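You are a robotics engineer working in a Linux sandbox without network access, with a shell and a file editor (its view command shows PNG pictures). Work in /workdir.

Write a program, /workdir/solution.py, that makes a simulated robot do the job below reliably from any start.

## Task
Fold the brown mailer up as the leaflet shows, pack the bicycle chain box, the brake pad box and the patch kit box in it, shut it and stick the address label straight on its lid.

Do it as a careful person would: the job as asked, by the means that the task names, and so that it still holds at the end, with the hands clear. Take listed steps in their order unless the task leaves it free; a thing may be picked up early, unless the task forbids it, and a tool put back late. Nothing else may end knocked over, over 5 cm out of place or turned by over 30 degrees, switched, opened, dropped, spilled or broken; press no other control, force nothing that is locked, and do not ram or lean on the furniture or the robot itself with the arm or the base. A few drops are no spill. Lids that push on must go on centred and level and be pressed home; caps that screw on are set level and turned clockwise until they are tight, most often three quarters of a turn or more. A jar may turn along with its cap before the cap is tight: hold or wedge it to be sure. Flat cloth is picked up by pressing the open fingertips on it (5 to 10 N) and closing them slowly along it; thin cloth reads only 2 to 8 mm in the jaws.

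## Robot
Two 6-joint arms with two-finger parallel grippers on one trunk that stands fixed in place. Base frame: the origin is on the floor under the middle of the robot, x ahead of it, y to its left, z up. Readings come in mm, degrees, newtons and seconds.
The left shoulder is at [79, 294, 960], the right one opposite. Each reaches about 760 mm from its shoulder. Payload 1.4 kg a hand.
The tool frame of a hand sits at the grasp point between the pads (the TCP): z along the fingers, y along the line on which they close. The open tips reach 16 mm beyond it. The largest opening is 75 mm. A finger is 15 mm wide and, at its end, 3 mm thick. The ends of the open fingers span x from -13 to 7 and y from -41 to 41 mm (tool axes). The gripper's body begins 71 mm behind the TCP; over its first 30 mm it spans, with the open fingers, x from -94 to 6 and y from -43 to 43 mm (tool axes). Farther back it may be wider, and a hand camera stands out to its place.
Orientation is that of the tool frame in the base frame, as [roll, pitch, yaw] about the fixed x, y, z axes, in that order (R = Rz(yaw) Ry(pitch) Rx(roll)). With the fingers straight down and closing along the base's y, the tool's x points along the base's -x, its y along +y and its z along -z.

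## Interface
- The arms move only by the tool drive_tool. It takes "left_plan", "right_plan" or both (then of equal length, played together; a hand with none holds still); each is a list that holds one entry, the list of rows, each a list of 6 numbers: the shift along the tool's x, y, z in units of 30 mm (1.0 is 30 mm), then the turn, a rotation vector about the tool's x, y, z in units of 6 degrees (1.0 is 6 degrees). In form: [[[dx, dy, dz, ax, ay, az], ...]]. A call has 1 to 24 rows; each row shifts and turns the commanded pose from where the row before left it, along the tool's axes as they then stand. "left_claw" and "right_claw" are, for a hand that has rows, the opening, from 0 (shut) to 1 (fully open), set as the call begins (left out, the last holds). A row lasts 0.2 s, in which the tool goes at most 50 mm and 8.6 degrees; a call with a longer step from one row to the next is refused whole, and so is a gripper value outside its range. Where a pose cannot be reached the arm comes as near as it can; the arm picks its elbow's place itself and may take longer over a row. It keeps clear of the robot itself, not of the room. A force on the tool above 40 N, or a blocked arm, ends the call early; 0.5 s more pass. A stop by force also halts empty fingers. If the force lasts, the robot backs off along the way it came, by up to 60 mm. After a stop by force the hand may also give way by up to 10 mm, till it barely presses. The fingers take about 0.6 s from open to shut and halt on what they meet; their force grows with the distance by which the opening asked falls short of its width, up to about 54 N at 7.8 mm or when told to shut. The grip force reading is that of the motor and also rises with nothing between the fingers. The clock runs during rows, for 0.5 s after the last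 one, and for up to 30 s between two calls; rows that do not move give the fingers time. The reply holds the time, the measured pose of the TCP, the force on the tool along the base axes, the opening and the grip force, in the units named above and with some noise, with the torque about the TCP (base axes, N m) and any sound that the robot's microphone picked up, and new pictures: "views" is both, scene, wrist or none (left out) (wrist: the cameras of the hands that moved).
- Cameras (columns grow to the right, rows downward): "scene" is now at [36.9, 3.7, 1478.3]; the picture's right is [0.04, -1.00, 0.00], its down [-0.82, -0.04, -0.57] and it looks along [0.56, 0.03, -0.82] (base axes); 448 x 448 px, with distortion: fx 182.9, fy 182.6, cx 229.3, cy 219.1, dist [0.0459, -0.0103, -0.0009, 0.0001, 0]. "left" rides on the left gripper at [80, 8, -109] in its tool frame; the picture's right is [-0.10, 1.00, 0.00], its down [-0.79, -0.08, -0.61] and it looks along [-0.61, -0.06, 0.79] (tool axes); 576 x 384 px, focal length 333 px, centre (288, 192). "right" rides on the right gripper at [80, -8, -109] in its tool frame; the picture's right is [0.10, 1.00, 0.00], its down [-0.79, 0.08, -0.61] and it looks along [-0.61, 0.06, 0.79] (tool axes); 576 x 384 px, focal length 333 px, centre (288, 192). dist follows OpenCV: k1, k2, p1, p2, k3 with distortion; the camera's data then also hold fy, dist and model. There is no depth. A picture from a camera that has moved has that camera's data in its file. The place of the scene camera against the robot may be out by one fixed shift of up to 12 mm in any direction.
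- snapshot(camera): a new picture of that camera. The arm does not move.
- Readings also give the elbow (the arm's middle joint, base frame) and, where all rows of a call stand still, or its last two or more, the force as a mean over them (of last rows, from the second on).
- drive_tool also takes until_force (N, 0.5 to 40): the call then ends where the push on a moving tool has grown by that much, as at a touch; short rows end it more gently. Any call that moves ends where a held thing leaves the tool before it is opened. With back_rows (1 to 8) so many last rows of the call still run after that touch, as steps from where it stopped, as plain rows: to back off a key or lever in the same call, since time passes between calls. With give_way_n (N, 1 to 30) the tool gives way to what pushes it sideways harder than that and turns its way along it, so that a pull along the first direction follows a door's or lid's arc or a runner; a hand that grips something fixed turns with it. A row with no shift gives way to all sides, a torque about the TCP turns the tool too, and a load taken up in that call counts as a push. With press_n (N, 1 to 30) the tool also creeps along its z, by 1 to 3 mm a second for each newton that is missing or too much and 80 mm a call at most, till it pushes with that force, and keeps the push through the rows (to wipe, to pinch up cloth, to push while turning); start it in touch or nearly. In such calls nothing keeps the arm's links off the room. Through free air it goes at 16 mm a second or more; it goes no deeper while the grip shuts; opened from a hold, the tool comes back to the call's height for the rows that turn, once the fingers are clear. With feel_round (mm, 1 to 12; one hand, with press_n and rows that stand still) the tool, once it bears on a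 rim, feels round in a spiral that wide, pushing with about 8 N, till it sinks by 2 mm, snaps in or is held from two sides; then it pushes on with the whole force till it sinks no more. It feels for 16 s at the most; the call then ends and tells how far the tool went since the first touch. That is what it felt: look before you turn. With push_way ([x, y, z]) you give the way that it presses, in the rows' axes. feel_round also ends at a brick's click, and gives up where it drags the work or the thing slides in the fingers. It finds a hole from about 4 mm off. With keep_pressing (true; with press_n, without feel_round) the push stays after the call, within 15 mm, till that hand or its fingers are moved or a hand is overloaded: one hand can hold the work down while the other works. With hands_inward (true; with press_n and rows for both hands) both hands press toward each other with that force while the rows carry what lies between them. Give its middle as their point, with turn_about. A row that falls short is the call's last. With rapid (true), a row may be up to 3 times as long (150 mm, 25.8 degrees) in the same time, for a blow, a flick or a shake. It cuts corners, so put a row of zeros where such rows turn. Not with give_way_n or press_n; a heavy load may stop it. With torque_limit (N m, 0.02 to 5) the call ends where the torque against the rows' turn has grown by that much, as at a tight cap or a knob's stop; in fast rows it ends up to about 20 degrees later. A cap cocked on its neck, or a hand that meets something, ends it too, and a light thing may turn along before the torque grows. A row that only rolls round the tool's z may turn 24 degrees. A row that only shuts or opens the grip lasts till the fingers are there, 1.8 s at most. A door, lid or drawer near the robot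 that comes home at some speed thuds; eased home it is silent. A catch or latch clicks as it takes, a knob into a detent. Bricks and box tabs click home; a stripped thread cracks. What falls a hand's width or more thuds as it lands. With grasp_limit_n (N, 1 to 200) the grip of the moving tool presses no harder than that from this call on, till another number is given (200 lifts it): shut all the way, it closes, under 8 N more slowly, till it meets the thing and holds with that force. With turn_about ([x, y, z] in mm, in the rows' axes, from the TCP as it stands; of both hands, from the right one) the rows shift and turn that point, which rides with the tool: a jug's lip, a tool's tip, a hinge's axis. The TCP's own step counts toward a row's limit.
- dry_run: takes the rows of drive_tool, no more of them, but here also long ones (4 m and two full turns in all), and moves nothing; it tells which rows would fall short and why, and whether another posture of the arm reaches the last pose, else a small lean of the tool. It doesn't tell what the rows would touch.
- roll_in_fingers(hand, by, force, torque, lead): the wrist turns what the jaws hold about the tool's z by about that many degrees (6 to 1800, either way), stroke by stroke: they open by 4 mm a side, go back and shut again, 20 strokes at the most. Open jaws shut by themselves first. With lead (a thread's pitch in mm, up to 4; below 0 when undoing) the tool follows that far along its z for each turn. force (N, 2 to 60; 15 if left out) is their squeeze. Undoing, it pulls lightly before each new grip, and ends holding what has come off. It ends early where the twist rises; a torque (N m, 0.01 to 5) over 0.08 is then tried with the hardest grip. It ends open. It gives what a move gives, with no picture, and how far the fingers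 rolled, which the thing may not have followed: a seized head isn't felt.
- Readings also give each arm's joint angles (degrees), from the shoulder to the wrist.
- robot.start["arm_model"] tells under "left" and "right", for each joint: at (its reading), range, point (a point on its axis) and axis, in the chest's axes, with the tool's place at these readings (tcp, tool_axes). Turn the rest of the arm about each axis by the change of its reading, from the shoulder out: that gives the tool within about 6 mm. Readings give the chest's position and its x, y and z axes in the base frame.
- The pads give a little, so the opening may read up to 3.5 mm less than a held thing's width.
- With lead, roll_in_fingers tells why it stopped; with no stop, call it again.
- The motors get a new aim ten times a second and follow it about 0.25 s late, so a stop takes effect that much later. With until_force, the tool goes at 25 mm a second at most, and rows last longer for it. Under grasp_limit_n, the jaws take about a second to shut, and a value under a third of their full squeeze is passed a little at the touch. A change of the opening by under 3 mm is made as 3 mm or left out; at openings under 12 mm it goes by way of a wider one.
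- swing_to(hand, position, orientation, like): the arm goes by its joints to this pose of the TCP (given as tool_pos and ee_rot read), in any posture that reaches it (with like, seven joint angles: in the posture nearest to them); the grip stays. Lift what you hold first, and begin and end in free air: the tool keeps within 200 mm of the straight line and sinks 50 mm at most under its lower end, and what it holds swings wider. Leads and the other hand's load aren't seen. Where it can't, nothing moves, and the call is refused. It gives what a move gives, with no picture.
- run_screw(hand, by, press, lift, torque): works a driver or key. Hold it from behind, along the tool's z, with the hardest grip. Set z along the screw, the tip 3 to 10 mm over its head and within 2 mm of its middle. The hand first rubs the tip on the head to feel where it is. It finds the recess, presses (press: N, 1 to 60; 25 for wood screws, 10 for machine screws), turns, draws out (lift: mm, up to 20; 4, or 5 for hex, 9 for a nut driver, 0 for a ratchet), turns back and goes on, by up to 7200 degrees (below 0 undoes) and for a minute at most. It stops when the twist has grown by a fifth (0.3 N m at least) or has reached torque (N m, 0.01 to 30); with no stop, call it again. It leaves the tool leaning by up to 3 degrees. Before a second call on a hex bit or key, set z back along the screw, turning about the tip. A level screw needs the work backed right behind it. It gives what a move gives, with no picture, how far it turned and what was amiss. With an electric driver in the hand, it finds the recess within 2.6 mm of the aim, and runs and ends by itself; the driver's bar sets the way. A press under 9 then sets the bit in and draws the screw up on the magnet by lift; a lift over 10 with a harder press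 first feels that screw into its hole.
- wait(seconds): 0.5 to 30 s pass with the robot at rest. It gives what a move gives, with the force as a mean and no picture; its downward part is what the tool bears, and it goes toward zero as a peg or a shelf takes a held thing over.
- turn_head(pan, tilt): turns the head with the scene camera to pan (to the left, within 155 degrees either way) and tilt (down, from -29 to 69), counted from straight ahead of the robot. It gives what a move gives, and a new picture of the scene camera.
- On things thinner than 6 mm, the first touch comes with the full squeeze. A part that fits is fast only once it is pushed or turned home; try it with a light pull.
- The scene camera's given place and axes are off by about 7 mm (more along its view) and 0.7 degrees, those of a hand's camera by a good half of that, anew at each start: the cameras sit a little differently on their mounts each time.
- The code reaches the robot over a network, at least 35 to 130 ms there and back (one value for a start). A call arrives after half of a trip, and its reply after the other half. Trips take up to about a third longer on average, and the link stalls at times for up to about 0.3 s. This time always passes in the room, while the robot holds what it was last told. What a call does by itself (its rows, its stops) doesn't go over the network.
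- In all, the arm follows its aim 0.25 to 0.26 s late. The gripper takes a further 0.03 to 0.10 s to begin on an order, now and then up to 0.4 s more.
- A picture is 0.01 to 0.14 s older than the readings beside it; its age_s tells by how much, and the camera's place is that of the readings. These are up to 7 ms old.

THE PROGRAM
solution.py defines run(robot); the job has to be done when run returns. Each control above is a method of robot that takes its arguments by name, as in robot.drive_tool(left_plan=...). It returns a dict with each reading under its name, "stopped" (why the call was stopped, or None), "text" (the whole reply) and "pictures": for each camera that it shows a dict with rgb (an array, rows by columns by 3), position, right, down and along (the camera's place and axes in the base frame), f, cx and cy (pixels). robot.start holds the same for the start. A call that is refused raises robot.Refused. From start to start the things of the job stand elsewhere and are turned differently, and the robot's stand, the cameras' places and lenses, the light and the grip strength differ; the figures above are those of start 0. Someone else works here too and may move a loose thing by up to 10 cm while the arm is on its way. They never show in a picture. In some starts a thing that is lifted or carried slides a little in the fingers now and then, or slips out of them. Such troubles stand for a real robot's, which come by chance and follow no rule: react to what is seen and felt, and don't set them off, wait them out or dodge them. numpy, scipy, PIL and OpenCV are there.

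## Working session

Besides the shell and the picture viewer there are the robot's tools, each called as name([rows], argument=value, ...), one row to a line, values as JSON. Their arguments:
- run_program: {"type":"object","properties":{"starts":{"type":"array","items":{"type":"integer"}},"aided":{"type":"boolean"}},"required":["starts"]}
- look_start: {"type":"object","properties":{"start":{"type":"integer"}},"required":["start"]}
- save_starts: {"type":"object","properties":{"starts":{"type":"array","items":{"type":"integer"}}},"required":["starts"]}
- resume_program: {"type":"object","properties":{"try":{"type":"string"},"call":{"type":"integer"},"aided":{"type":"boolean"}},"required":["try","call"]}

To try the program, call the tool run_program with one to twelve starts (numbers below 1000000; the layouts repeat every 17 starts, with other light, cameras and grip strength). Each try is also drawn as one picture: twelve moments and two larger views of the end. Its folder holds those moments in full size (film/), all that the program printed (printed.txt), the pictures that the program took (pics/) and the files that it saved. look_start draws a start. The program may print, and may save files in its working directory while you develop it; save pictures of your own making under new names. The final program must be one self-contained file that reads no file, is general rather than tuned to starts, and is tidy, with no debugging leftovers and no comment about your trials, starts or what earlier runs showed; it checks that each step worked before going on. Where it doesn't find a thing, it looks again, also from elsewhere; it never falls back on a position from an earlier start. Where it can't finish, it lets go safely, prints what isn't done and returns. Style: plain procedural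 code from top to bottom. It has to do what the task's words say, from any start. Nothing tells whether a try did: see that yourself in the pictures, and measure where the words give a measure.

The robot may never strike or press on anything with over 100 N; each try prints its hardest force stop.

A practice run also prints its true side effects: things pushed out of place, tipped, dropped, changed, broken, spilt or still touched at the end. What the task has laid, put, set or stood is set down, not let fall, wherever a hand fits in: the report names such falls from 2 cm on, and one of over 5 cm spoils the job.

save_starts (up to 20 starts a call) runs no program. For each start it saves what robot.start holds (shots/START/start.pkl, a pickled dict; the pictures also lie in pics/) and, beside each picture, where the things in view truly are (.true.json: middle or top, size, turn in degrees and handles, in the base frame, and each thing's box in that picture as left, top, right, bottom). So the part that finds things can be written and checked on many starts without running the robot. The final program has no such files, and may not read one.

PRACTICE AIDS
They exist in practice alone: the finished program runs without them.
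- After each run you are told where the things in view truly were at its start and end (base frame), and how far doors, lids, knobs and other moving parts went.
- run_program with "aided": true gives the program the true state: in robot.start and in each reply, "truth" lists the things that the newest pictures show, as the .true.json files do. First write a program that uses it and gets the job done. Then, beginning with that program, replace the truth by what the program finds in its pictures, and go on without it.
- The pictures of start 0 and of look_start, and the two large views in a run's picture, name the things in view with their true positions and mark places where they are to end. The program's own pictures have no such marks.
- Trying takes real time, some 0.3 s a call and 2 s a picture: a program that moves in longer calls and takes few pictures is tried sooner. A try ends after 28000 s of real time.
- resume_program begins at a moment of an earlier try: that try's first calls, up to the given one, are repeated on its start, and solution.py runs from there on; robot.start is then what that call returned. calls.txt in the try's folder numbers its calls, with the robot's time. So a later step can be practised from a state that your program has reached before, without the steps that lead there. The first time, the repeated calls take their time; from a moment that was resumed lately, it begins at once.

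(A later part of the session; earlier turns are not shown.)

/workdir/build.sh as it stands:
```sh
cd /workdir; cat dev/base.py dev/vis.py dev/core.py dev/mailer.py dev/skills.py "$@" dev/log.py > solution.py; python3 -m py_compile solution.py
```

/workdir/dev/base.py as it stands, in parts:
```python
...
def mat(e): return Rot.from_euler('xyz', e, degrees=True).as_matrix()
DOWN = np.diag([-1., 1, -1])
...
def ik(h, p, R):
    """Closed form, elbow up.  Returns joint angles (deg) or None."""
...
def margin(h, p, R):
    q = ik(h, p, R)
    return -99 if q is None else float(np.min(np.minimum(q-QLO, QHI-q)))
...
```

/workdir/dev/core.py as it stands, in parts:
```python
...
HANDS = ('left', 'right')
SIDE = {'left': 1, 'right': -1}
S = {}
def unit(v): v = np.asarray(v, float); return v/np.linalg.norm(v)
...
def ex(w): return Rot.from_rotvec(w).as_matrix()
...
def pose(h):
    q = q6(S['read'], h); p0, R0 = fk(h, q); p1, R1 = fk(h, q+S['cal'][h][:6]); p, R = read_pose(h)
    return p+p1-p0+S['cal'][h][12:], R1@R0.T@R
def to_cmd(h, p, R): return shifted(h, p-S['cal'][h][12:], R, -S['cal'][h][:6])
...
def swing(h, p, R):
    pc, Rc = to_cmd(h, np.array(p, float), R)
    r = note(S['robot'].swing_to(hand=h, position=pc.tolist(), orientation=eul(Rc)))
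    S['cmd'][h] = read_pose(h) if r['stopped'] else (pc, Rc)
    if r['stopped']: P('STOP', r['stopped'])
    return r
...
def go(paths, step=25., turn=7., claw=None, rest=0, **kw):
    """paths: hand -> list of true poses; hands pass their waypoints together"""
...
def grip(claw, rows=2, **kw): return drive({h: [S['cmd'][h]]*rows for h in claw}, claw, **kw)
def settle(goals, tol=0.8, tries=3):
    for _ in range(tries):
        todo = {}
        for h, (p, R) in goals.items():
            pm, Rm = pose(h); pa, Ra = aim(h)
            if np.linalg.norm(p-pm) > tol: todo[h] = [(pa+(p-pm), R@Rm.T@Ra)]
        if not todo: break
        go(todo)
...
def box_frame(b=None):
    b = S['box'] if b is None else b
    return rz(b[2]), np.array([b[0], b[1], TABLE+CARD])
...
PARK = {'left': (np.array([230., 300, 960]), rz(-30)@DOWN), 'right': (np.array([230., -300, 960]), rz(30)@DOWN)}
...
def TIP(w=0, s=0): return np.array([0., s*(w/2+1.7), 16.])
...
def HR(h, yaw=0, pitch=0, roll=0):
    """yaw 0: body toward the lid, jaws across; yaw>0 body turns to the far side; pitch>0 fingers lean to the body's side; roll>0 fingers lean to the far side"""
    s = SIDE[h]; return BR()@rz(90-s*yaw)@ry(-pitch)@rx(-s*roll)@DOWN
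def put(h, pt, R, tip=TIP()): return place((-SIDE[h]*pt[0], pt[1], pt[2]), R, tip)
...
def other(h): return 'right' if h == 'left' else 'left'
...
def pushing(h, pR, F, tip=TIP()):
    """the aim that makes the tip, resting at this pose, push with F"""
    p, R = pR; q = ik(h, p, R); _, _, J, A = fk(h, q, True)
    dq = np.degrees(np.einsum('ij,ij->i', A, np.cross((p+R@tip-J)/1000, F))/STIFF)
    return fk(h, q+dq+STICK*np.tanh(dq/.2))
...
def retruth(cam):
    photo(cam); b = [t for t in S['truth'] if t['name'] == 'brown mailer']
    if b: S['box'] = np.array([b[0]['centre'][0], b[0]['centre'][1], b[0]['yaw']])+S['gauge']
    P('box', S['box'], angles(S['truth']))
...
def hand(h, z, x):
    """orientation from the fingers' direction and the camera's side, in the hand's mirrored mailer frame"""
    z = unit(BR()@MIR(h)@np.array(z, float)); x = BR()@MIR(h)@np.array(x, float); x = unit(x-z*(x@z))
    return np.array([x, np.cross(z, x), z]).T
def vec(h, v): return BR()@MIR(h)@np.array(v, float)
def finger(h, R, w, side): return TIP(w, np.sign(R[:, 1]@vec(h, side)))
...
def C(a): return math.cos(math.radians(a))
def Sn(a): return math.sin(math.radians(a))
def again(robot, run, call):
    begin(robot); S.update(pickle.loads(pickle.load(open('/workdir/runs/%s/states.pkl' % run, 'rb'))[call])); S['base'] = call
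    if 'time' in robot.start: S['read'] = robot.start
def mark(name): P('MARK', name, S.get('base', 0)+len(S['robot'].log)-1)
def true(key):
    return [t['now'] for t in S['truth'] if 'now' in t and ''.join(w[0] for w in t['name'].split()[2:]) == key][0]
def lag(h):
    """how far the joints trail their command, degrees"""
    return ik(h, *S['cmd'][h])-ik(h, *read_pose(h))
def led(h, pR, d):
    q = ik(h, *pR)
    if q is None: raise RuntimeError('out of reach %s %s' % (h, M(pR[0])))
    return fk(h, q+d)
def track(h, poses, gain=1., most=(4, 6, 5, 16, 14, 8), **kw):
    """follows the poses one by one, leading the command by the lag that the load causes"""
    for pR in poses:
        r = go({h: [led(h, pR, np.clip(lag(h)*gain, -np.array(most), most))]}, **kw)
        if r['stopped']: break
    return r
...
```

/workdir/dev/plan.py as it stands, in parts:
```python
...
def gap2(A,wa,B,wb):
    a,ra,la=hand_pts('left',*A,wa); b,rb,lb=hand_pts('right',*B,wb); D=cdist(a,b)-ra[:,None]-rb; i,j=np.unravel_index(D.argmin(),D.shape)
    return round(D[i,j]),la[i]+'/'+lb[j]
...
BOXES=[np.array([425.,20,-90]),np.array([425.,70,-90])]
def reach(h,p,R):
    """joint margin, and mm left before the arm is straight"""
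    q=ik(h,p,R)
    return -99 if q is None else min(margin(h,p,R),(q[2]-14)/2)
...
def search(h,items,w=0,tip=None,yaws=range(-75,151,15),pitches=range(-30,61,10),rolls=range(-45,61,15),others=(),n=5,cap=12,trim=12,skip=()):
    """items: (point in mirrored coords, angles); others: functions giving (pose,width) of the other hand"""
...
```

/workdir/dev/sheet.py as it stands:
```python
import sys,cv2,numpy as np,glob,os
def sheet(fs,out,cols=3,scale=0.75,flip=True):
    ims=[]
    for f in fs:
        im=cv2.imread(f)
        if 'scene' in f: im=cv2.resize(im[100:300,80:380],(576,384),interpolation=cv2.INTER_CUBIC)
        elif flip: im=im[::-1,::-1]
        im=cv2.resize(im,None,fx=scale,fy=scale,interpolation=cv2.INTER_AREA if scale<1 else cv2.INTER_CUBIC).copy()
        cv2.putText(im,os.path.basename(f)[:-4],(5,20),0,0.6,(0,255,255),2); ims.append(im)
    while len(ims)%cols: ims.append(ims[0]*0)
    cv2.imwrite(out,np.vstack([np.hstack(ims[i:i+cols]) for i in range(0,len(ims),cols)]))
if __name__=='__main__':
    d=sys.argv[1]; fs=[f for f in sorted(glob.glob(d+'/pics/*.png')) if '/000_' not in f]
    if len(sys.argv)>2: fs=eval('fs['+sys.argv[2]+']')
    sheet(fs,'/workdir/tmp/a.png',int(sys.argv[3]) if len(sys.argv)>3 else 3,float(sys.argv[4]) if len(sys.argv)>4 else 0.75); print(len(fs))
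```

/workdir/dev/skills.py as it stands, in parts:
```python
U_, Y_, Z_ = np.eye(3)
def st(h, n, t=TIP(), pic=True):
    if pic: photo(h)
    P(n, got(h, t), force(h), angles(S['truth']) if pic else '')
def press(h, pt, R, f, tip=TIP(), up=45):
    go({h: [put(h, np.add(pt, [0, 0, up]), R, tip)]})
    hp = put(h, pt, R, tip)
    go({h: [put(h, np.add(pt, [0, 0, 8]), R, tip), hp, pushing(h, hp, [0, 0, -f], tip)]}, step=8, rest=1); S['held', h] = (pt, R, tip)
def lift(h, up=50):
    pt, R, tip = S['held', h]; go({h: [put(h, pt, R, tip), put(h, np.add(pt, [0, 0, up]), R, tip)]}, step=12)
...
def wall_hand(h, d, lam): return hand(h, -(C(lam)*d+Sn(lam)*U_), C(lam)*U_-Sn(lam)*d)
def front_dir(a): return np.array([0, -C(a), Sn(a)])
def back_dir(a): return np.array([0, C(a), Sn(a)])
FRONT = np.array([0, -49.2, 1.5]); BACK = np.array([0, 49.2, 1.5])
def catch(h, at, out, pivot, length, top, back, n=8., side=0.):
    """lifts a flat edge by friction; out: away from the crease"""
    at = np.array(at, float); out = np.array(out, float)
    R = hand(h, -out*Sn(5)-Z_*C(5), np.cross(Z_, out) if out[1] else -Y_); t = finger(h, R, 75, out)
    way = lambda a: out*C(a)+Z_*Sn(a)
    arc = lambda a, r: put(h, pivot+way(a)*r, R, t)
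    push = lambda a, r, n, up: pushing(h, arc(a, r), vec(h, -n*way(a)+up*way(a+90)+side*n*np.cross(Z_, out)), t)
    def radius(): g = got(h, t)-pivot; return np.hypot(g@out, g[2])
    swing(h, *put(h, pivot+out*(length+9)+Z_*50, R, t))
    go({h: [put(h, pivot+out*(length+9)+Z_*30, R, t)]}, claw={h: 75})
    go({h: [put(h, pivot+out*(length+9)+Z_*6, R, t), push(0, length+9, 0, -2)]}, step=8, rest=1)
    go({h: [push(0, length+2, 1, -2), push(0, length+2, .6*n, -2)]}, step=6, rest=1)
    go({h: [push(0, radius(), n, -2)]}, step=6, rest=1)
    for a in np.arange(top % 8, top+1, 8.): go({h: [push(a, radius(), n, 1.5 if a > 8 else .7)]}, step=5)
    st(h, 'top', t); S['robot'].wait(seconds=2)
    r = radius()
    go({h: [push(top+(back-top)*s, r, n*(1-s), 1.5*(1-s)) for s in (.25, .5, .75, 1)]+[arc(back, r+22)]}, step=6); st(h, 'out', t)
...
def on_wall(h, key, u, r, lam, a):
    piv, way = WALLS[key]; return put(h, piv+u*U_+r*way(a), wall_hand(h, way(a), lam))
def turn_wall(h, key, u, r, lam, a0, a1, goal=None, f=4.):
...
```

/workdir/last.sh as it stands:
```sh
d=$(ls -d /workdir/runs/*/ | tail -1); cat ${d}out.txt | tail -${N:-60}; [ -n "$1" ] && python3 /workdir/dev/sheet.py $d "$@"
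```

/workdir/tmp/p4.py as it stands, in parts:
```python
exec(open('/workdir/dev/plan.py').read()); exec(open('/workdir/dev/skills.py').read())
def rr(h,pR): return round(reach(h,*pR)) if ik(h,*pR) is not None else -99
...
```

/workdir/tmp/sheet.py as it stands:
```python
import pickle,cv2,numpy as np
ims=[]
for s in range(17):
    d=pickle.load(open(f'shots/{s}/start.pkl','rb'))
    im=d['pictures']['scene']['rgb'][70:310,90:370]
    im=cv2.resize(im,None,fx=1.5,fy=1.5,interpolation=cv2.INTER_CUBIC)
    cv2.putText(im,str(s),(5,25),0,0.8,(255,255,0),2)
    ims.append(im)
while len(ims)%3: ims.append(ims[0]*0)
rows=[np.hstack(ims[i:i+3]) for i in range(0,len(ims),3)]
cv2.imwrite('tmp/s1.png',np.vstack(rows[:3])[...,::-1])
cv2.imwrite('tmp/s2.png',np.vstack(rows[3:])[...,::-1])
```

```bash
cd /workdir; cat > tmp/p5.py <<'E'
exec(open('/workdir/dev/plan.py').read()); exec(open('/workdir/dev/skills.py').read())
BOXES[:]=[np.array([400.,60,-90]),np.array([420.,30,-90])]
for h in HANDS:
  o=other(h)
  for pt,up in (((55,12,3),15),((110,15,3),-25),((130,10,3),-40)):
    print(h,pt,'front push at',up)
    f=lambda: (put(o,FRONT+up*U_+42*front_dir(146),wall_hand(o,front_dir(45),25)),0)
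    search(h,[(pt,{'fw':a,'bw':88}) for a in (50,100,152)],others=[f],n=3,trim=14,skip=('base','low','row'),yaws=range(-60,151,30),pitches=range(-20,51,10),rolls=range(0,56,10))
E
time python3 tmp/p5.py
```

```text
left (55, 12, 3) front push at 15
left (110, 15, 3) front push at -25
   ((-30, 0, 40), 48, np.float64(8.5), 'lbe/f-', 48)
   ((-30, 0, 50), 44, np.float64(6.0), 'lwt/f+', 59)
   ((-30, 10, 40), 40, np.float64(5.9), 'lfe/f-', 41)
left (130, 10, 3) front push at -40
   ((-30, 0, 30), 51, np.float64(9.0), 'liw/f+', 42)
   ((-30, 0, 20), 48, np.float64(11.4), 'lwt/f+', 26)
   ((0, 10, 30), 47, np.float64(7.7), 'lwt/f+', 61)
right (55, 12, 3) front push at 15
right (110, 15, 3) front push at -25
   ((-30, 0, 40), 52, np.float64(8.5), 'rbe/f+', 48)
   ((-30, 0, 50), 45, np.float64(6.0), 'rwt/f-', 59)
   ((-30, 10, 40), 46, np.float64(5.9), 'rfe/f+', 41)
right (130, 10, 3) front push at -40
   ((-30, 0, 30), 50, np.float64(9.0), 'riw/f-', 42)
   ((-30, 0, 20), 46, np.float64(11.4), 'rwt/f-', 26)
   ((0, 10, 30), 46, np.float64(7.7), 'rwt/f-', 61)
real	0m42.356s
user	0m38.801s
sys	0m3.723s
```

```bash
cd /workdir; cat > dev/steps.py <<'E'
EDGE = np.array([5, 0, 16.])
def park(h): swing(h, *PARK[h])
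def look(h): retruth(h)
def shove(h, poses, tip=TIP(), tol=1.2, tries=5, **kw):
    """pushes through the poses and goes on until the last one is reached"""
    track(h, poses, **kw)
    for _ in range(tries):
        p, R = pose(h)
        if np.linalg.norm(p+R@tip-poses[-1][0]-poses[-1][1]@tip) < tol: break
        track(h, poses[-1:], rest=1, **kw)
def ease(h, poses, **kw):
    """goes back through the poses while the lead fades"""
    d = lag(h); n = len(poses); go({h: [led(h, pR, d*(1-(i+1)/n)) for i, pR in enumerate(poses)]}, **kw)
def upright(h, p):
    r = np.r_[p[:2]-[60, 300*SIDE[h]], 0]; lean = np.clip((np.linalg.norm(r)-430)/4.5, 0, 35)
    return ex(np.radians(lean)*unit(np.cross(r, Z_)))@DOWN
def slide(goal, pts, f=8.):
    start = S['box'].copy(); goal = np.array(goal, float)
    def spot(h, s): Rm, tm = box_frame(start+(goal-start)*s); return Rm@[*pts[h], 0]+tm
    R = {h: upright(h, spot(h, .5)) for h in HANDS}; at_ = lambda h, p: (p-R[h]@TIP(), R[h])
    for h in HANDS: swing(h, *at_(h, spot(h, 0)+45*Z_))
    grip({h: 0 for h in HANDS})
    go({h: [at_(h, spot(h, 0)+8*Z_), at_(h, spot(h, 0)), pushing(h, at_(h, spot(h, 0)), -f*Z_)] for h in HANDS}, step=10, rest=1)
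    way = {h: spot(h, 1)-spot(h, 0) for h in HANDS}; n = int(max(np.linalg.norm(w) for w in way.values())/10)+2
    def drag_(h, s, k): v = spot(h, s+.02)-spot(h, s-.02); return pushing(h, at_(h, spot(h, s)), k*.55*f*unit(v+1e-6)*min(1, np.linalg.norm(way[h])/10)-f*Z_)
    go({h: [drag_(h, s, 1) for s in np.linspace(0, 1, n)]+[drag_(h, 1, 1), drag_(h, 1, 0), at_(h, spot(h, 1)), at_(h, spot(h, 1)+45*Z_)] for h in HANDS}, step=10)
    S['box'] = goal
def tip_up():
    R = hand('left', (-Sn(52)*C(15), -Sn(52)*Sn(15), -C(52)), U_)
    swing('left', *put('left', (25, 96, 60), R, EDGE)); grip({'left': 0}); press('left', (25, 96, 3), R, 22, EDGE)
    catch('right', (50, -104), -Y_, np.array([50, 49.2, 0]), 153, 46, 24, 7.5, -.2)
def stand(b):
    h = 'right'; u, r, lam = 55, 28, 35
    def carry(a, d=None):
        d = front_dir(np.interp(a, [20, 55, 90, 112], [45, 66, 92, 112]) if d is None else d)
        return put(h, BACK+u*U_+98.4*front_dir(a)+r*d, wall_hand(h, d, lam))
    R = wall_hand(h, front_dir(48), lam); p = put(h, BACK+u*U_+(98.4+r)*front_dir(b), R)[0]
    go({h: [(p-70*R[:, 2], R)]}, claw={h: 40}); go({h: [(p-30*R[:, 2], R), (p, R)]}, step=12); settle({h: (p, R)}); grip({h: 0}, 5)
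    track(h, [carry(a) for a in (22, 34, 46, 58, 70, 80, 90, 98, 105, 105)]); st(h, 'up'); S['robot'].wait(seconds=3)
    ease(h, [carry(a) for a in (95, 80, 66)], step=12); st(h, 'back')
    pt, R, tip = S['held', 'left']; lift('left', 20); go({'left': [put('left', (150, 125, 110), R, tip)]}); park('left')
    go({h: [carry(a, 70) for a in (50, 35, 20, 10, 5)]}, step=12); S['box'] = np.array([395, 45, -75.])
    go({h: [carry(5, 70), carry(0, 70)]}, step=8, turn=3, rest=1); st(h, 'down')
    turn_wall(h, 'fw', u, r, lam, 70, 85); look(h); park(h)
def back_wall(b):
    h = 'left'; a = max(b, 52); u, r, lam = 97, 42, 48
    p, R = on_wall(h, 'bw', u, r, lam, a); p = p+vec(h, 80*(back_dir(b)-back_dir(a)))*[1, 1, .3]
    swing(h, p-50*R[:, 2], R); grip({h: 40}); settle({h: (p-50*R[:, 2], R)}); st(h, 'pre'); track(h, [(p-25*R[:, 2], R), (p, R)]); st(h, 'in'); grip({h: 0}, 5); st(h, 'shut'); mark('backpinch')
    turn_wall(h, 'bw', u, r, lam, a, 150, (420, 55, -97)); look(h); park(h)
def hold_flap(h, f=22):
    R = HR(h, -30, 0, 38); swing(h, *put(h, (135, 12, 90), R)); grip({h: 0}); press(h, (114, 12, 3), R, f, up=25)
def leave_flap(h):
    pt, R, tip = S['held', h]; lift(h, 15); go({h: [put(h, (150, 12, 90), R)]}); park(h)
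def front_wall(b, top=150):
    h = 'right'; hold_flap('left'); R = wall_hand(h, front_dir(45), 25); u = -30
    at_ = lambda a, r=42: put(h, FRONT+u*U_+r*front_dir(a)-4.5*front_dir(a+90), R)
    a0 = min(b-18, 70); p = at_(a0)[0]
    swing(h, p-50*R[:, 2], R); grip({h: 0}); go({h: [(p, R)]}, step=12)
    shove(h, [at_(a) for a in np.linspace(a0, top, 9)[1:]]); st(h, 'top'); S['robot'].wait(seconds=3)
    ease(h, [at_(a) for a in np.linspace(top, 85, 6)[1:]], step=10); p = at_(70)[0]; go({h: [(p, R), (p-50*R[:, 2], R)]}); st(h, 'free')
    leave_flap('left'); look(h); park(h)
E
sed -i 's#dev/skills.py "\$@"#dev/skills.py dev/steps.py "$@"#' build.sh
cat > dev/e23.py <<'E'
def main(robot):
    again(robot,'029_start12',28)
    slide((392,60,-95),{'left':(-120,10),'right':(120,10)}); look('right'); park('right'); mark('slid')
    tip_up(); mark('tipped')
    if true('bw')<14: return
    stand(true('bw')); mark('stood')
    back_wall(true('bw')); mark('back')
    front_wall(true('fw')); mark('front')
E
sh build.sh dev/e23.py
```

```text
(no output)
```

resume_program(try="029_start12", call=28, aided=true)

```text
start 12: the program ran to its end; ended at 77 s after 27 calls; force stops 0; side effects: spares mailer back is still touched; picture: runs/030_start12/film.png
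truly, at the start (base frame, mm): brown mailer middle [404.0, 88.0, 751.0], turned -74.0 degrees; bicycle chain box middle [394.0, 456.0, 760.0], turned -21.0 degrees; brown mailer inside top [408.0, 89.0, 753.0], turned -74.0 degrees; brake pad box middle [646.0, 288.0, 759.0], turned -110.0 degrees; patch kit box middle [405.0, -228.0, 760.0], turned 27.0 degrees; address label middle [615.0, -127.0, 826.0], turned -114.0 degrees; brown mailer left wall top middle [363.0, 229.0, 751.0], turned to -0.0 degrees (shut 90.0, open 0.0); brown mailer left inner wall middle [355.0, 258.0, 751.0], turned to -0.0 degrees (shut 90.0, open 0.0); brown mailer left outer wall middle [372.0, 199.0, 751.0], turned to -0.0 degrees (shut 90.0, open 0.0); brown mailer left front ear middle [302.0, 169.0, 751.0], turned to -0.0 degrees (shut 90.0, open 0.0); brown mailer right front ear middle [361.0, -35.0, 751.0], turned to -0.0 degrees (shut 90.0, open 0.0); brown mailer left back ear middle [447.0, 211.0, 751.0], turned to 0.0 degrees (shut 90.0, open 0.0); brown mailer front wall middle [331.0, 67.0, 751.0], turned to 0.0 degrees (shut 90.0, open 0.0); brown mailer right outer wall middle [436.0, -24.0, 751.0], turned to -0.0 degrees (shut 90.0, open 0.0); brown mailer right wall top middle [445.0, -53.0, 751.0], turned to -0.0 degrees (shut 90.0, open 0.0); brown mailer right inner wall middle [453.0, -82.0, 751.0], turned to -0.0 degrees (shut 90.0, open 0.0)
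truly, at the end (base frame, mm): brown mailer middle [388.0, 59.0, 752.0], turned -91.0 degrees; bicycle chain box middle [394.0, 456.0, 760.0], turned -21.0 degrees; brown mailer inside top [392.0, 59.0, 753.0], turned -91.0 degrees; brake pad box middle [646.0, 288.0, 759.0], turned -110.0 degrees; patch kit box middle [405.0, -228.0, 760.0], turned 27.0 degrees; address label middle [615.0, -127.0, 826.0], turned -114.0 degrees; brown mailer back wall middle [465.0, 58.0, 751.0], turned to -0.0 degrees (shut 90.0, open 0.0); brown mailer front wall middle [312.0, 60.0, 752.0], turned to 1.1 degrees (shut 90.0, open 0.0); brown mailer lid middle [540.0, 57.0, 752.0], turned to 0.3 degrees (shut 90.0, open 0.0); brown mailer right front ear middle [312.0, -46.0, 752.0], turned to 0.0 degrees (shut 90.0, open 0.0); brown mailer left back ear middle [465.0, 164.0, 752.0], turned to 0.1 degrees (shut 90.0, open 0.0); brown mailer left lid wing middle [541.0, 154.0, 752.0], turned to 0.1 degrees (shut 90.0, open 0.0); brown mailer right outer wall middle [387.0, -57.0, 752.0], turned to 0.2 degrees (shut 90.0, open 0.0); brown mailer left outer wall middle [390.0, 175.0, 752.0], turned to 0.4 degrees (shut 90.0, open 0.0); brown mailer tuck flap middle [611.0, 56.0, 752.0], turned to -0.0 degrees (shut 90.0, open 0.0); brown mailer right back ear middle [462.0, -48.0, 752.0], turned to 0.1 degrees (shut 90.0, open 0.0)
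truly, parts that move: brown mailer left wall top turns from 90 (shut) to 0 (open) degrees: -0 at the start, -0 to 0.1 on the way, 0.1 at the end; brown mailer left inner wall turns from 90 (shut) to 0 (open) degrees: -0 at the start, -0 to -0 on the way, -0 at the end; brown mailer left outer wall turns from 90 (shut) to 0 (open) degrees: -0 at the start, -0 to 0.4 on the way, 0.4 at the end; brown mailer left front ear turns from 90 (shut) to 0 (open) degrees: -0 at the start, -0 to -0 on the way, 0 at the end; brown mailer right front ear turns from 90 (shut) to 0 (open) degrees: -0 at the start, -0 to -0 on the way, 0 at the end; brown mailer left back ear turns from 90 (shut) to 0 (open) degrees: 0 at the start, 0 to 0.1 on the way, 0.1 at the end; brown mailer front wall turns from 90 (shut) to 0 (open) degrees: 0 at the start, 0 to 4.2 on the way, 1.1 at the end; brown mailer right outer wall turns from 90 (shut) to 0 (open) degrees: -0 at the start, -0 to 0.2 on the way, 0.2 at the end
```

```bash
cd /workdir; sh last.sh '-12:' 4 0.6
```

```text
box [394.8  57.6 -91.2]  B[387  60 752] -91 t0
MARK slid 36
SHORT ['m would meet the other arm; short by 4.0 mm and 0.0 degrees)']
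SHORT ['m would meet the other arm; short by 4.0 mm and 0.0 degrees)']
SHORT ['m would meet the other arm; short by 5.0 mm and 0.0 degrees)']
SHORT ['m would meet the other arm; short by 5.0 mm and 0.0 degrees)']
SHORT ['m would meet the other arm; short by 4.0 mm and 0.0 degrees)']
top [ 51.4 -97.4  29.5] [-2.6  7.8  0.5] bw=11 fw=4 B[389  59 761] -91 t11
out [  43.5 -137.8    6.9] [ 1.7 -1.1  0.3] fw=1 B[388  59 752] -91 t0
MARK tipped 55
3
```

```bash
cd /workdir; cat > tmp/gp.py <<'E'
exec(open('/workdir/dev/plan.py').read())
run=sys.argv[1]; L=pickle.load(open(f'/workdir/runs/{run}/log.pkl','rb')); ST=pickle.load(open(f'/workdir/runs/{run}/states.pkl','rb')); b=min(ST)
for i in range(int(sys.argv[2])-b,int(sys.argv[3])-b+1):
    r=L[i][2]
    if 'time' not in r: continue
    s=pickle.loads(ST[b+i]); c=s['cmd']; A={h:(np.array(r[h+'_tool_pos']),mat(r[h+'_ee_rot'])) for h in HANDS}; w={h:r[h+'_width'] for h in HANDS}
    print(b+i,'SHORT' if 'short' in r['text'] else '     ','cmdR-actL',gap2(A['left'],w['left'],c['right'],w['right']),'cmdL-actR',gap2(c['left'],w['left'],A['right'],w['right']),'cmd-cmd',gap2(c['left'],w['left'],c['right'],w['right']))
E
python3 tmp/gp.py 030_start12 43 55; python3 tmp/gp.py 024_start2 58 71
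```

```text
43       cmdR-actL (74, 'fore/m5') cmdL-actR (50, 'fore/m5') cmd-cmd (52, 'fore/m5')
44       cmdR-actL (55, 'fore/m5') cmdL-actR (47, 'fore/m5') cmd-cmd (38, 'fore/m5')
45       cmdR-actL (45, 'fore/m5') cmdL-actR (46, 'fore/m5') cmd-cmd (33, 'fore/m5')
46       cmdR-actL (38, 'fore/m5') cmdL-actR (42, 'fore/m5') cmd-cmd (33, 'fore/m5')
47 SHORT cmdR-actL (34, 'fore/m5') cmdL-actR (39, 'fore/m5') cmd-cmd (37, 'fore/m5')
48 SHORT cmdR-actL (34, 'fore/m5') cmdL-actR (39, 'fore/m5') cmd-cmd (43, 'fore/m5')
49 SHORT cmdR-actL (34, 'fore/m5') cmdL-actR (39, 'fore/m5') cmd-cmd (48, 'fore/m5')
50 SHORT cmdR-actL (35, 'fore/m5') cmdL-actR (39, 'fore/m5') cmd-cmd (56, 'fore/m5')
51 SHORT cmdR-actL (39, 'fore/m5') cmdL-actR (39, 'fore/m5') cmd-cmd (54, 'fore/f-')
53       cmdR-actL (39, 'fore/m5') cmdL-actR (39, 'fore/m5') cmd-cmd (54, 'fore/f-')
54       cmdR-actL (42, 'fore/m5') cmdL-actR (51, 'upper/m5') cmd-cmd (39, 'upper/m5')
58       cmdR-actL (59, 'm5/fore') cmdL-actR (65, 'm5/fore') cmd-cmd (60, 'm5/fore')
59       cmdR-actL (57, 'f+/body') cmdL-actR (77, 'f+/body') cmd-cmd (56, 'f+/body')
60       cmdR-actL (48, 'f+/body') cmdL-actR (43, 'f+/body') cmd-cmd (37, 'f+/body')
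61       cmdR-actL (46, 'f+/body') cmdL-actR (27, 'f+/body') cmd-cmd (40, 'f+/body')
62       cmdR-actL (49, 'f+/body') cmdL-actR (24, 'f+/body') cmd-cmd (52, 'm5/fore')
63       cmdR-actL (58, 'm5/fore') cmdL-actR (19, 'f+/body') cmd-cmd (54, 'f+/m4')
64       cmdR-actL (59, 'm5/fore') cmdL-actR (15, 'f+/body') cmd-cmd (55, 'f+/m4')
65       cmdR-actL (63, 'm5/fore') cmdL-actR (16, 'f+/body') cmd-cmd (57, 'f+/m4')
66       cmdR-actL (70, 'm5/fore') cmdL-actR (21, 'f+/body') cmd-cmd (59, 'f+/m4')
67       cmdR-actL (72, 'f+/m4') cmdL-actR (27, 'f+/body') cmd-cmd (62, 'f+/m4')
69       cmdR-actL (64, 'f+/m4') cmdL-actR (27, 'f+/body') cmd-cmd (62, 'f+/m4')
70       cmdR-actL (63, 'm5/fore') cmdL-actR (56, 'm5/fore') cmd-cmd (62, 'm5/fore')
```

```bash
cd /workdir; python3 - <<'E'
s=open('dev/plan.py').read()
s=s.replace("D=cdist(a,b)-ra[:,None]-rb;","big=lambda l: 13*np.isin(l,['m5','m4','fore','upper']); D=cdist(a,b)-(ra+big(la))[:,None]-(rb+big(lb));")
open('dev/plan.py','w').write(s)
E
cat > tmp/p6.py <<'E'
exec(open('/workdir/dev/plan.py').read()); exec(open('/workdir/dev/skills.py').read())
th=np.array([5,0,16.]); h='right'
for b in ((392,60,-92),(392,30,-92),(392,0,-92),(392,30,-85),(392,30,-100)):
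  S['box']=np.array(b,float); out=[]
  RH=hand('left',(-Sn(52)*C(15),-Sn(52)*Sn(15),-C(52)),U_); hp=put('left',(28,96,3),RH,th)
  for X,w in ((50,75),(50,45),(65,45)):
    R=hand(h,Y_*Sn(6)-Z_*C(6),U_); t=finger(h,R,w,-Y_); way=lambda a:-Y_*C(a)+Z_*Sn(a)
    out.append(min(gap2(hp,0,pushing(h,put(h,np.array([X,49.2,0])+way(a)*153,R,t),vec(h,-9*way(a)+1.5*way(a+90)+1.5*U_*-1),t),w) for a in (0,15,30,46)))
  def carry(a): d=front_dir(np.interp(a,[20,55,90,112],[45,66,92,112])); return put(h,BACK+55*U_+98.4*front_dir(a)+28*d,wall_hand(h,d,35))
  print(b,out,round(reach('left',*hp)),[round(reach(h,*carry(a))) for a in (20,100,105,108)],min(gap2(hp,0,carry(a),3) for a in (20,60,90,105)))
E
python3 tmp/p6.py
```

```text
(392, 60, -92) [(2, 'fore/m5'), (4, 'fore/m5'), (19, 'fore/m5')] 21 [27, 20, 10, -99] (62, 'f-/f-')
(392, 30, -92) [(12, 'fore/m5'), (12, 'fore/m5'), (27, 'fore/m5')] 21 [21, 23, 12, 1] (62, 'f-/f-')
(392, 0, -92) [(20, 'fore/m5'), (22, 'fore/m5'), (37, 'fore/m5')] 19 [15, 24, 13, 4] (62, 'f-/f-')
(392, 30, -85) [(26, 'fore/m5'), (28, 'fore/m5'), (43, 'fore/m5')] 29 [19, 12, -99, -99] (62, 'f-/f-')
(392, 30, -100) [(-9, 'fore/m5'), (-8, 'fore/m5'), (6, 'fore/m5')] 3 [26, 30, 24, 20] (62, 'f-/f-')
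```

```bash
cd /workdir; python3 - <<'E'
s=open('dev/skills.py').read()
s=s.replace("-out*Sn(5)-Z_*C(5)","-out*Sn(6.5)-Z_*C(6.5)").replace("finger(h, R, 75, out)","finger(h, R, 50, out)").replace("claw={h: 75})\n    go({h: [put(h, pivot+out*(length+9)+Z_*6","claw={h: 50})\n    go({h: [put(h, pivot+out*(length+9)+Z_*6")
open('dev/skills.py','w').write(s)
s=open('dev/steps.py').read()
s=s.replace("(50, -104), -Y_, np.array([50, 49.2, 0])","(62, -104), -Y_, np.array([62, 49.2, 0])").replace("(25, 96,","(28, 96,")
s=s.replace("start = S['box'].copy(); goal = np.array(goal, float)\n    def spot(h, s): Rm, tm = box_frame(start+(goal-start)*s)","start = S['box'].copy(); goal = np.array(goal, float)\n    def spot(h, s): Rm, tm = box_frame(start+(goal-start)*s*1.15)")
open('dev/steps.py','w').write(s)
E
sed -i 's/(392,60,-95)/(392,35,-92)/' dev/e23.py; sh build.sh dev/e23.py
```

```text
(no output)
```

resume_program(try="029_start12", call=28, aided=true)

```text
start 12: the program ran to its end; ended at 130 s after 64 calls; force stops 0; side effects: none; picture: runs/031_start12/film.png
truly, at the start (base frame, mm): brown mailer middle [404.0, 88.0, 751.0], turned -74.0 degrees; bicycle chain box middle [394.0, 456.0, 760.0], turned -21.0 degrees; brown mailer inside top [408.0, 89.0, 753.0], turned -74.0 degrees; brake pad box middle [646.0, 288.0, 759.0], turned -110.0 degrees; patch kit box middle [405.0, -228.0, 760.0], turned 27.0 degrees; address label middle [615.0, -127.0, 826.0], turned -114.0 degrees; brown mailer left wall top middle [363.0, 229.0, 751.0], turned to -0.0 degrees (shut 90.0, open 0.0); brown mailer left inner wall middle [355.0, 258.0, 751.0], turned to -0.0 degrees (shut 90.0, open 0.0); brown mailer left outer wall middle [372.0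, 199.0, 751.0], turned to -0.0 degrees (shut 90.0, open 0.0); brown mailer left front ear middle [302.0, 169.0, 751.0], turned to -0.0 degrees (shut 90.0, open 0.0); brown mailer right front ear middle [361.0, -35.0, 751.0], turned to -0.0 degrees (shut 90.0, open 0.0); brown mailer left back ear middle [447.0, 211.0, 751.0], turned to 0.0 degrees (shut 90.0, open 0.0); brown mailer front wall middle [331.0, 67.0, 751.0], turned to 0.0 degrees (shut 90.0, open 0.0); brown mailer right outer wall middle [436.0, -24.0, 751.0], turned to -0.0 degrees (shut 90.0, open 0.0); brown mailer right wall top middle [445.0, -53.0, 751.0], turned to -0.0 degrees (shut 90.0, open 0.0); brown mailer right inner wall middle [453.0, -82.0, 751.0], turned to -0.0 degrees (shut 90.0, open 0.0)
truly, at the end (base frame, mm): brown mailer middle [396.0, 46.0, 751.0], turned -75.0 degrees; bicycle chain box middle [394.0, 456.0, 760.0], turned -21.0 degrees; brown mailer inside top [400.0, 47.0, 753.0], turned -75.0 degrees; brake pad box middle [646.0, 288.0, 759.0], turned -110.0 degrees; patch kit box middle [405.0, -228.0, 760.0], turned 27.0 degrees; address label middle [615.0, -127.0, 826.0], turned -114.0 degrees; brown mailer left inner wall middle [351.0, 217.0, 753.0], turned to -0.0 degrees (shut 90.0, open 0.0); brown mailer left front ear middle [304.0, 132.0, 770.0], turned to 0.0 degrees (shut 90.0, open 0.0); brown mailer left wall top middle [358.0, 188.0, 752.0], turned to 0.1 degrees (shut 90.0, open 0.0); brown mailer left outer wall middle [366.0, 158.0, 752.0], turned to 0.7 degrees (shut 90.0, open 0.0); brown mailer left back ear middle [432.0, 165.0, 772.0], turned to 0.2 degrees (shut 90.0, open 0.0); brown mailer left lid wing middle [482.0, 169.0, 831.0], turned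 to 0.2 degrees (shut 90.0, open 0.0); brown mailer right front ear middle [358.0, -74.0, 770.0], turned to 0.0 degrees (shut 90.0, open 0.0); brown mailer right inner wall middle [441.0, -125.0, 753.0], turned to -0.0 degrees (shut 90.0, open 0.0); brown mailer front wall middle [330.0, 29.0, 771.0], turned to 46.7 degrees (shut 90.0, open 0.0); brown mailer right wall top middle [433.0, -96.0, 752.0], turned to 0.1 degrees (shut 90.0, open 0.0)
truly, parts that move: brown mailer left wall top turns from 90 (shut) to 0 (open) degrees: -0 at the start, -0 to 0.1 on the way, 0.1 at the end; brown mailer left inner wall turns from 90 (shut) to 0 (open) degrees: -0 at the start, -0 to -0 on the way, -0 at the end; brown mailer left outer wall turns from 90 (shut) to 0 (open) degrees: -0 at the start, -0 to 1.8 on the way, 0.7 at the end; brown mailer left front ear turns from 90 (shut) to 0 (open) degrees: -0 at the start, -0 to -0 on the way, 0 at the end; brown mailer right front ear turns from 90 (shut) to 0 (open) degrees: -0 at the start, -0 to -0 on the way, 0 at the end; brown mailer left back ear turns from 90 (shut) to 0 (open) degrees: 0 at the start, 0 to 0.2 on the way, 0.2 at the end; brown mailer front wall turns from 90 (shut) to 0 (open) degrees: 0 at the start, 0 to 84 on the way, 46.7 at the end; brown mailer right outer wall turns from 90 (shut) to 0 (open) degrees: -0 at the start, -0 to 1.7 on the way, 0.8 at the end
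```

```bash
cd /workdir; sh last.sh '-12:' 4 0.6
```

```text
box [391.8  30.6 -91.2]  B[384  33 752] -91 t0
MARK slid 36
top [ 65.6 -55.4 104.5] [ 1.9  5.1 -4.7] bw=42 fw=6 l=1 B[399  31 785] -90 t43
out [  63.2 -105.8   67.5] [ 2.9 -1.5 -0.4] bw=18 fw=1 l=1 B[388  31 767] -90 t19
MARK tipped 55
up [ 55.3  84.3 122.9] [-1.4  4.7 -0.9] bw=102 fw=2 l=2 low=1 row=1 B[446  32 801] -90 t104
back [ 52.8   2.7 118.2] [-0.6 -1.1 -0.7] bw=65 fw=10 l=1 low=1 row=1 B[414  32 796] -90 t66
SHORT ['nd (1 is at the shoulder); short by 23.0 mm and 1.0 degrees)']
down [ 52.3 -47.2  39.2] [-0.2  1.  -2.9] bw=50 fw=59 l=1 low=1 row=1 B[402  50 758] -76 t7
top cmd 87 hand 84.8 [ 52.6 -42.8  28.1] [ 0.1 -0.2 -2.5] bw=50 fw=84 l=1 low=1 row=1 B[400  49 752] -76 t0
back hand 51.3 [ 53.5 -61.8  25.3] [-0.4  0.7 -0.9] bw=50 fw=50 l=1 low=1 row=1 B[396  46 752] -75 t1
free [ 92.  -93.5  70.4] [ 1.4  0.8 -1.7] bw=50 fw=47 l=1 low=1 row=1 B[396  46 751] -75 t0
box [403.8  43.6 -75.2] bw=50 fw=47 l=1 low=1 row=1 B[396  46 751] -75 t0
MARK stood 91
_wall(true('bw')); mark('back')
    ~~~~~~~~~^^^^^^^^^^^^
  File "solution.py", line 471, in back_wall
    swing(h, p-50*R[:, 2], R); grip({h: 40}); settle({h: (p-50*R[:, 2], R)}); st(h, 'pre'); track(h, [(p-25*R[:, 2], R), (p, R)]); st(h, 'in'); grip({h: 0}, 5); st(h, 'shut'); mark('backpinch')
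    ~~~~~^^^^^^^^^^^^^^^^^^^^
  File "solution.py", line 156, in swing
    r = note(S['robot'].swing_to(hand=h, position=pc.tolist(), orientation=eul(Rc)))
             ~~~~~~~~~~~~~~~~~~~^^^^^^^^^^^^^^^^^^^^^^^^^^^^^^^^^^^^^^^^^^^^^^^^^^^
  File "solution.py", line 505, in g
    s.state(); r = f(**k); s.log.append((n, k, r)); return r
                   ~^^^^^
    return self._answer()
           ~~~~~~~~~~~~^^
Refused: it found no way there; nothing moved

10
```

```bash
cd /workdir; cat > tmp/p7.py <<'E'
exec(open('/workdir/dev/plan.py').read()); exec(open('/workdir/dev/skills.py').read())
L=pickle.load(open('/workdir/runs/031_start12/log.pkl','rb')); ST=pickle.load(open('/workdir/runs/031_start12/states.pkl','rb'))
for i,(n,k,r) in enumerate(L):
    if 'text' in r and 'short' in r['text']: print(i+28,[l for l in r['text'].split('\n') if 'short' in l], r['right_joint angles'])
S.update(pickle.loads(ST[91])); h='left'; print(S['cal'])
for b in ((403.8,43.6,-75.2),(390,35,-68),(385,20,-70),(380,35,-62)):
  S['box']=np.array(b,float)
  for lam in (48,55):
    out=[]
    for a in (50,56,62):
      for so in (0,50):
        p,R=on_wall(h,'bw',97,42,lam,a); c=to_cmd(h,p-so*R[:,2],R); q=ik(h,*c); out.append(None if q is None else round(margin(h,*c)))
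    print(b,lam,out,ik(h,*to_cmd(h,*on_wall(h,'bw',97,42,lam,56))))
E
python3 tmp/p7.py
```

```text
75 ['left hand out of reach, approached as far as the arm can: row 5 (row 5: joint 4 at its end (1 is at the shoulder); short by 23.0 mm and 1.0 degrees)'] [37.1, 13.7, 0.0, 117.5, 14.0, 69.7, -52.2]
{'left': array([ 0.5, -0.6,  0.3, -4. ,  0.3, -3.3, -1.7,  2.9, -5.1, -0.2,  0.3, -0.2, -8. ,  0.6,  1.2]), 'right': array([-0.2,  0.6, -0.1,  0.9,  1.1,  0.6, -8.7, -0.8,  9.3,  0.3,  0.1,  0.2,  8. , -0.6,  0.4])}
(403.8, 43.6, -75.2) 48 [9, -8, 20, 6, 31, 17] [  2.1  59.4  71.   67.7  34.5 -61.1]
(403.8, 43.6, -75.2) 55 [17, 0, 27, 12, 28, 23] [  0.1  57.1  78.3  59.8  28.7 -59.7]
(390, 35, -68) 48 [29, 16, 31, 26, 34, 34] [  2.   47.7  93.6  46.4  33.4 -48.6]
(390, 35, -68) 55 [24, 25, 26, 27, 29, 28] [  0.1  45.7 101.   35.4  28.1 -44.8]
(385, 20, -70) 48 [29, 16, 31, 27, 34, 34] [  4.4  48.4  92.3  46.5  33.4 -47.8]
(385, 20, -70) 55 [24, 25, 26, 26, 29, 28] [  2.6  46.3  99.9  35.2  28.1 -43.8]
(380, 35, -62) 48 [29, 29, 32, 32, 35, 34] [  1.3  40.  108.6  31.2  33.5 -39. ]
(380, 35, -62) 55 [24, 24, 27, 26, 30, 28] [ -0.6  38.4 116.1  18.   28.8 -33.8]
```

```bash
cd /workdir; sed -i "s/np.array(\[395, 45, -75.\])/np.array([385, 35, -67.])/; s/(150, 125, 110)/(110, 96, 80)/" dev/steps.py
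cat > dev/e24.py <<'E'
def main(robot):
    again(robot,'031_start12',55)
    stand(18); mark('stood')
    back_wall(true('bw')); mark('back')
    front_wall(true('fw')); mark('front')
E
sh build.sh dev/e24.py
```

```text
(no output)
```

resume_program(try="031_start12", call=55, aided=true)

```text
start 12: the program ran to its end; ended at 197 s after 87 calls; force stops 0; side effects: none; picture: runs/032_start12/film.png
truly, at the start (base frame, mm): brown mailer middle [404.0, 88.0, 751.0], turned -74.0 degrees; bicycle chain box middle [394.0, 456.0, 760.0], turned -21.0 degrees; brown mailer inside top [408.0, 89.0, 753.0], turned -74.0 degrees; brake pad box middle [646.0, 288.0, 759.0], turned -110.0 degrees; patch kit box middle [405.0, -228.0, 760.0], turned 27.0 degrees; address label middle [615.0, -127.0, 826.0], turned -114.0 degrees; brown mailer left wall top middle [363.0, 229.0, 751.0], turned to -0.0 degrees (shut 90.0, open 0.0); brown mailer left inner wall middle [355.0, 258.0, 751.0], turned to -0.0 degrees (shut 90.0, open 0.0); brown mailer left outer wall middle [372.0, 199.0, 751.0], turned to -0.0 degrees (shut 90.0, open 0.0); brown mailer left front ear middle [302.0, 169.0, 751.0], turned to -0.0 degrees (shut 90.0, open 0.0); brown mailer right front ear middle [361.0, -35.0, 751.0], turned to -0.0 degrees (shut 90.0, open 0.0); brown mailer left back ear middle [447.0, 211.0, 751.0], turned to 0.0 degrees (shut 90.0, open 0.0); brown mailer front wall middle [331.0, 67.0, 751.0], turned to 0.0 degrees (shut 90.0, open 0.0); brown mailer right outer wall middle [436.0, -24.0, 751.0], turned to -0.0 degrees (shut 90.0, open 0.0); brown mailer right wall top middle [445.0, -53.0, 751.0], turned to -0.0 degrees (shut 90.0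, open 0.0); brown mailer right inner wall middle [453.0, -82.0, 751.0], turned to -0.0 degrees (shut 90.0, open 0.0)
truly, at the end (base frame, mm): brown mailer middle [413.0, 54.0, 752.0], turned -94.0 degrees; bicycle chain box middle [394.0, 456.0, 760.0], turned -21.0 degrees; brown mailer inside top [417.0, 53.0, 753.0], turned -94.0 degrees; brake pad box middle [646.0, 288.0, 759.0], turned -110.0 degrees; patch kit box middle [405.0, -228.0, 760.0], turned 27.0 degrees; address label middle [615.0, -127.0, 826.0], turned -114.0 degrees; brown mailer left front ear middle [367.0, 163.0, 777.0], turned to -8.3 degrees (shut 90.0, open 0.0); brown mailer left inner wall middle [426.0, 230.0, 752.0], turned to 0.6 degrees (shut 90.0, open 0.0); brown mailer left wall top middle [424.0, 200.0, 752.0], turned to 1.1 degrees (shut 90.0, open 0.0); brown mailer left outer wall middle [421.0, 169.0, 751.0], turned to -0.0 degrees (shut 90.0, open 0.0); brown mailer right inner wall middle [400.0, -123.0, 752.0], turned to -0.1 degrees (shut 90.0, open 0.0); brown mailer left lid wing middle [490.0, 145.0, 852.0], turned to -0.3 degrees (shut 90.0, open 0.0); brown mailer front wall middle [362.0, 57.0, 779.0], turned to 86.0 degrees (shut 90.0, open 0.0); brown mailer right front ear middle [351.0, -48.0, 777.0], turned to -8.3 degrees (shut 90.0, open 0.0); brown mailer right wall top middle [402.0, -93.0, 752.0], turned to 0.1 degrees (shut 90.0, open 0.0); brown mailer left back ear middle [475.0, 155.0, 777.0], turned to -0.9 degrees (shut 90.0, open 0.0)
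truly, parts that move: brown mailer left wall top turns from 90 (shut) to 0 (open) degrees: -0 at the start, -0 to 1.3 on the way, 1.1 at the end; brown mailer left inner wall turns from 90 (shut) to 0 (open) degrees: -0 at the start, -0 to 0.7 on the way, 0.6 at the end; brown mailer left outer wall turns from 90 (shut) to 0 (open) degrees: -0 at the start, -0 to 5.6 on the way, -0 at the end; brown mailer left front ear turns from 90 (shut) to 0 (open) degrees: -0 at the start, -21.2 to 0.3 on the way, -8.3 at the end; brown mailer right front ear turns from 90 (shut) to 0 (open) degrees: -0 at the start, -21.2 to -0 on the way, -8.3 at the end; brown mailer left back ear turns from 90 (shut) to 0 (open) degrees: 0 at the start, -7.4 to 0.6 on the way, -0.9 at the end; brown mailer front wall turns from 90 (shut) to 0 (open) degrees: 0 at the start, 0 to 145.8 on the way, 86 at the end; brown mailer right outer wall turns from 90 (shut) to 0 (open) degrees: -0 at the start, -0 to 1.7 on the way, 0 at the end
```

```bash
cd /workdir; sh last.sh '-12:' 4 0.6
```

```text
up [ 55.5  84.8 122.9] [ 2.  -5.5 -3.2] bw=103 fw=2 l=2 low=1 row=1 B[446  31 800] -90 t105
back [ 53.3   2.4 118.1] [ 0.6 -3.6 -0.4] bw=65 fw=10 l=1 low=1 row=1 B[413  32 796] -90 t65
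down [ 54.  -46.9  36.8] [ 0.1  0.8 -2.5] bw=51 fw=61 l=1 low=1 row=1 B[392  41 757] -67 t6
top cmd 87 hand 85.3 [ 53.2 -43.4  27.4] [ 0.1  1.2 -2.2] bw=51 fw=84 l=1 low=1 row=1 B[389  40 752] -68 t0
back hand 51.3 [ 53.9 -61.6  27. ] [-0.   1.2  0. ] bw=51 fw=49 l=1 low=1 row=1 B[385  37 753] -67 t2
free [ 93.6 -94.   71.4] [ 0.5 -1.8  0.8] bw=51 fw=47 l=1 row=1 B[385  37 751] -67 t0
box [392.8  34.6 -67.2] bw=51 fw=47 l=1 row=1 B[385  37 751] -67 t0
MARK stood 91
pre [134.   97.3  61. ] [0.4 0.5 0. ] bw=51 fw=47 l=1 low=1 B[385  37 751] -67 t0
in [97.6 75.2 33.4] [-1.2  3.1 -1. ] bw=51 fw=47 l=1 low=1 B[385  37 751] -67 t0
shut [97.3 74.6 34.2] [-1.  1.  0.] bw=51 fw=47 lbe=1 low=1 B[385  37 751] -67 t0
MARK backpinch 100
top cmd 150 hand 149.3 [88.7  9.8 31.3] [  0.1   3.3 -11.5] bw=138 fw=46 l=4 lbe=-7 liw=1 llw=2 low=6 lwt=1 B[406  42 767] -94 t8
back hand 89.6 [93.8 48.1 47.5] [ 0.  -1.4  0.4] bw=89 fw=46 lbe=-1 liw=1 low=1 lwt=1 B[412  54 753] -96 t1
free [146.   48.8  89.9] [-2.4 -6.3  1.1] bw=79 fw=46 lbe=-1 liw=1 lwt=1 B[411  54 751] -95 t0
box [418.8  51.6 -95.2] bw=79 fw=46 lbe=-1 liw=1 lwt=1 B[411  54 751] -95 t0
MARK back 112
top [-34.4 -11.4  30.8] [-0.2  5.8 -9.7] bw=78 fw=146 lbe=-1 lfe=-20 liw=1 lwt=1 rfe=-20 B[413  54 751] -94 t0
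free [-10.7 -98.7  69.4] [ 2.8 -1.6  1.1] bw=78 fw=86 lbe=-1 lfe=-8 liw=1 lwt=1 rfe=-8 B[413  54 752] -94 t0
box [420.8  51.6 -94.2] bw=78 fw=86 lbe=-1 lfe=-8 lwt=1 rfe=-8 B[413  54 752] -94 t0
MARK front 142
12
```

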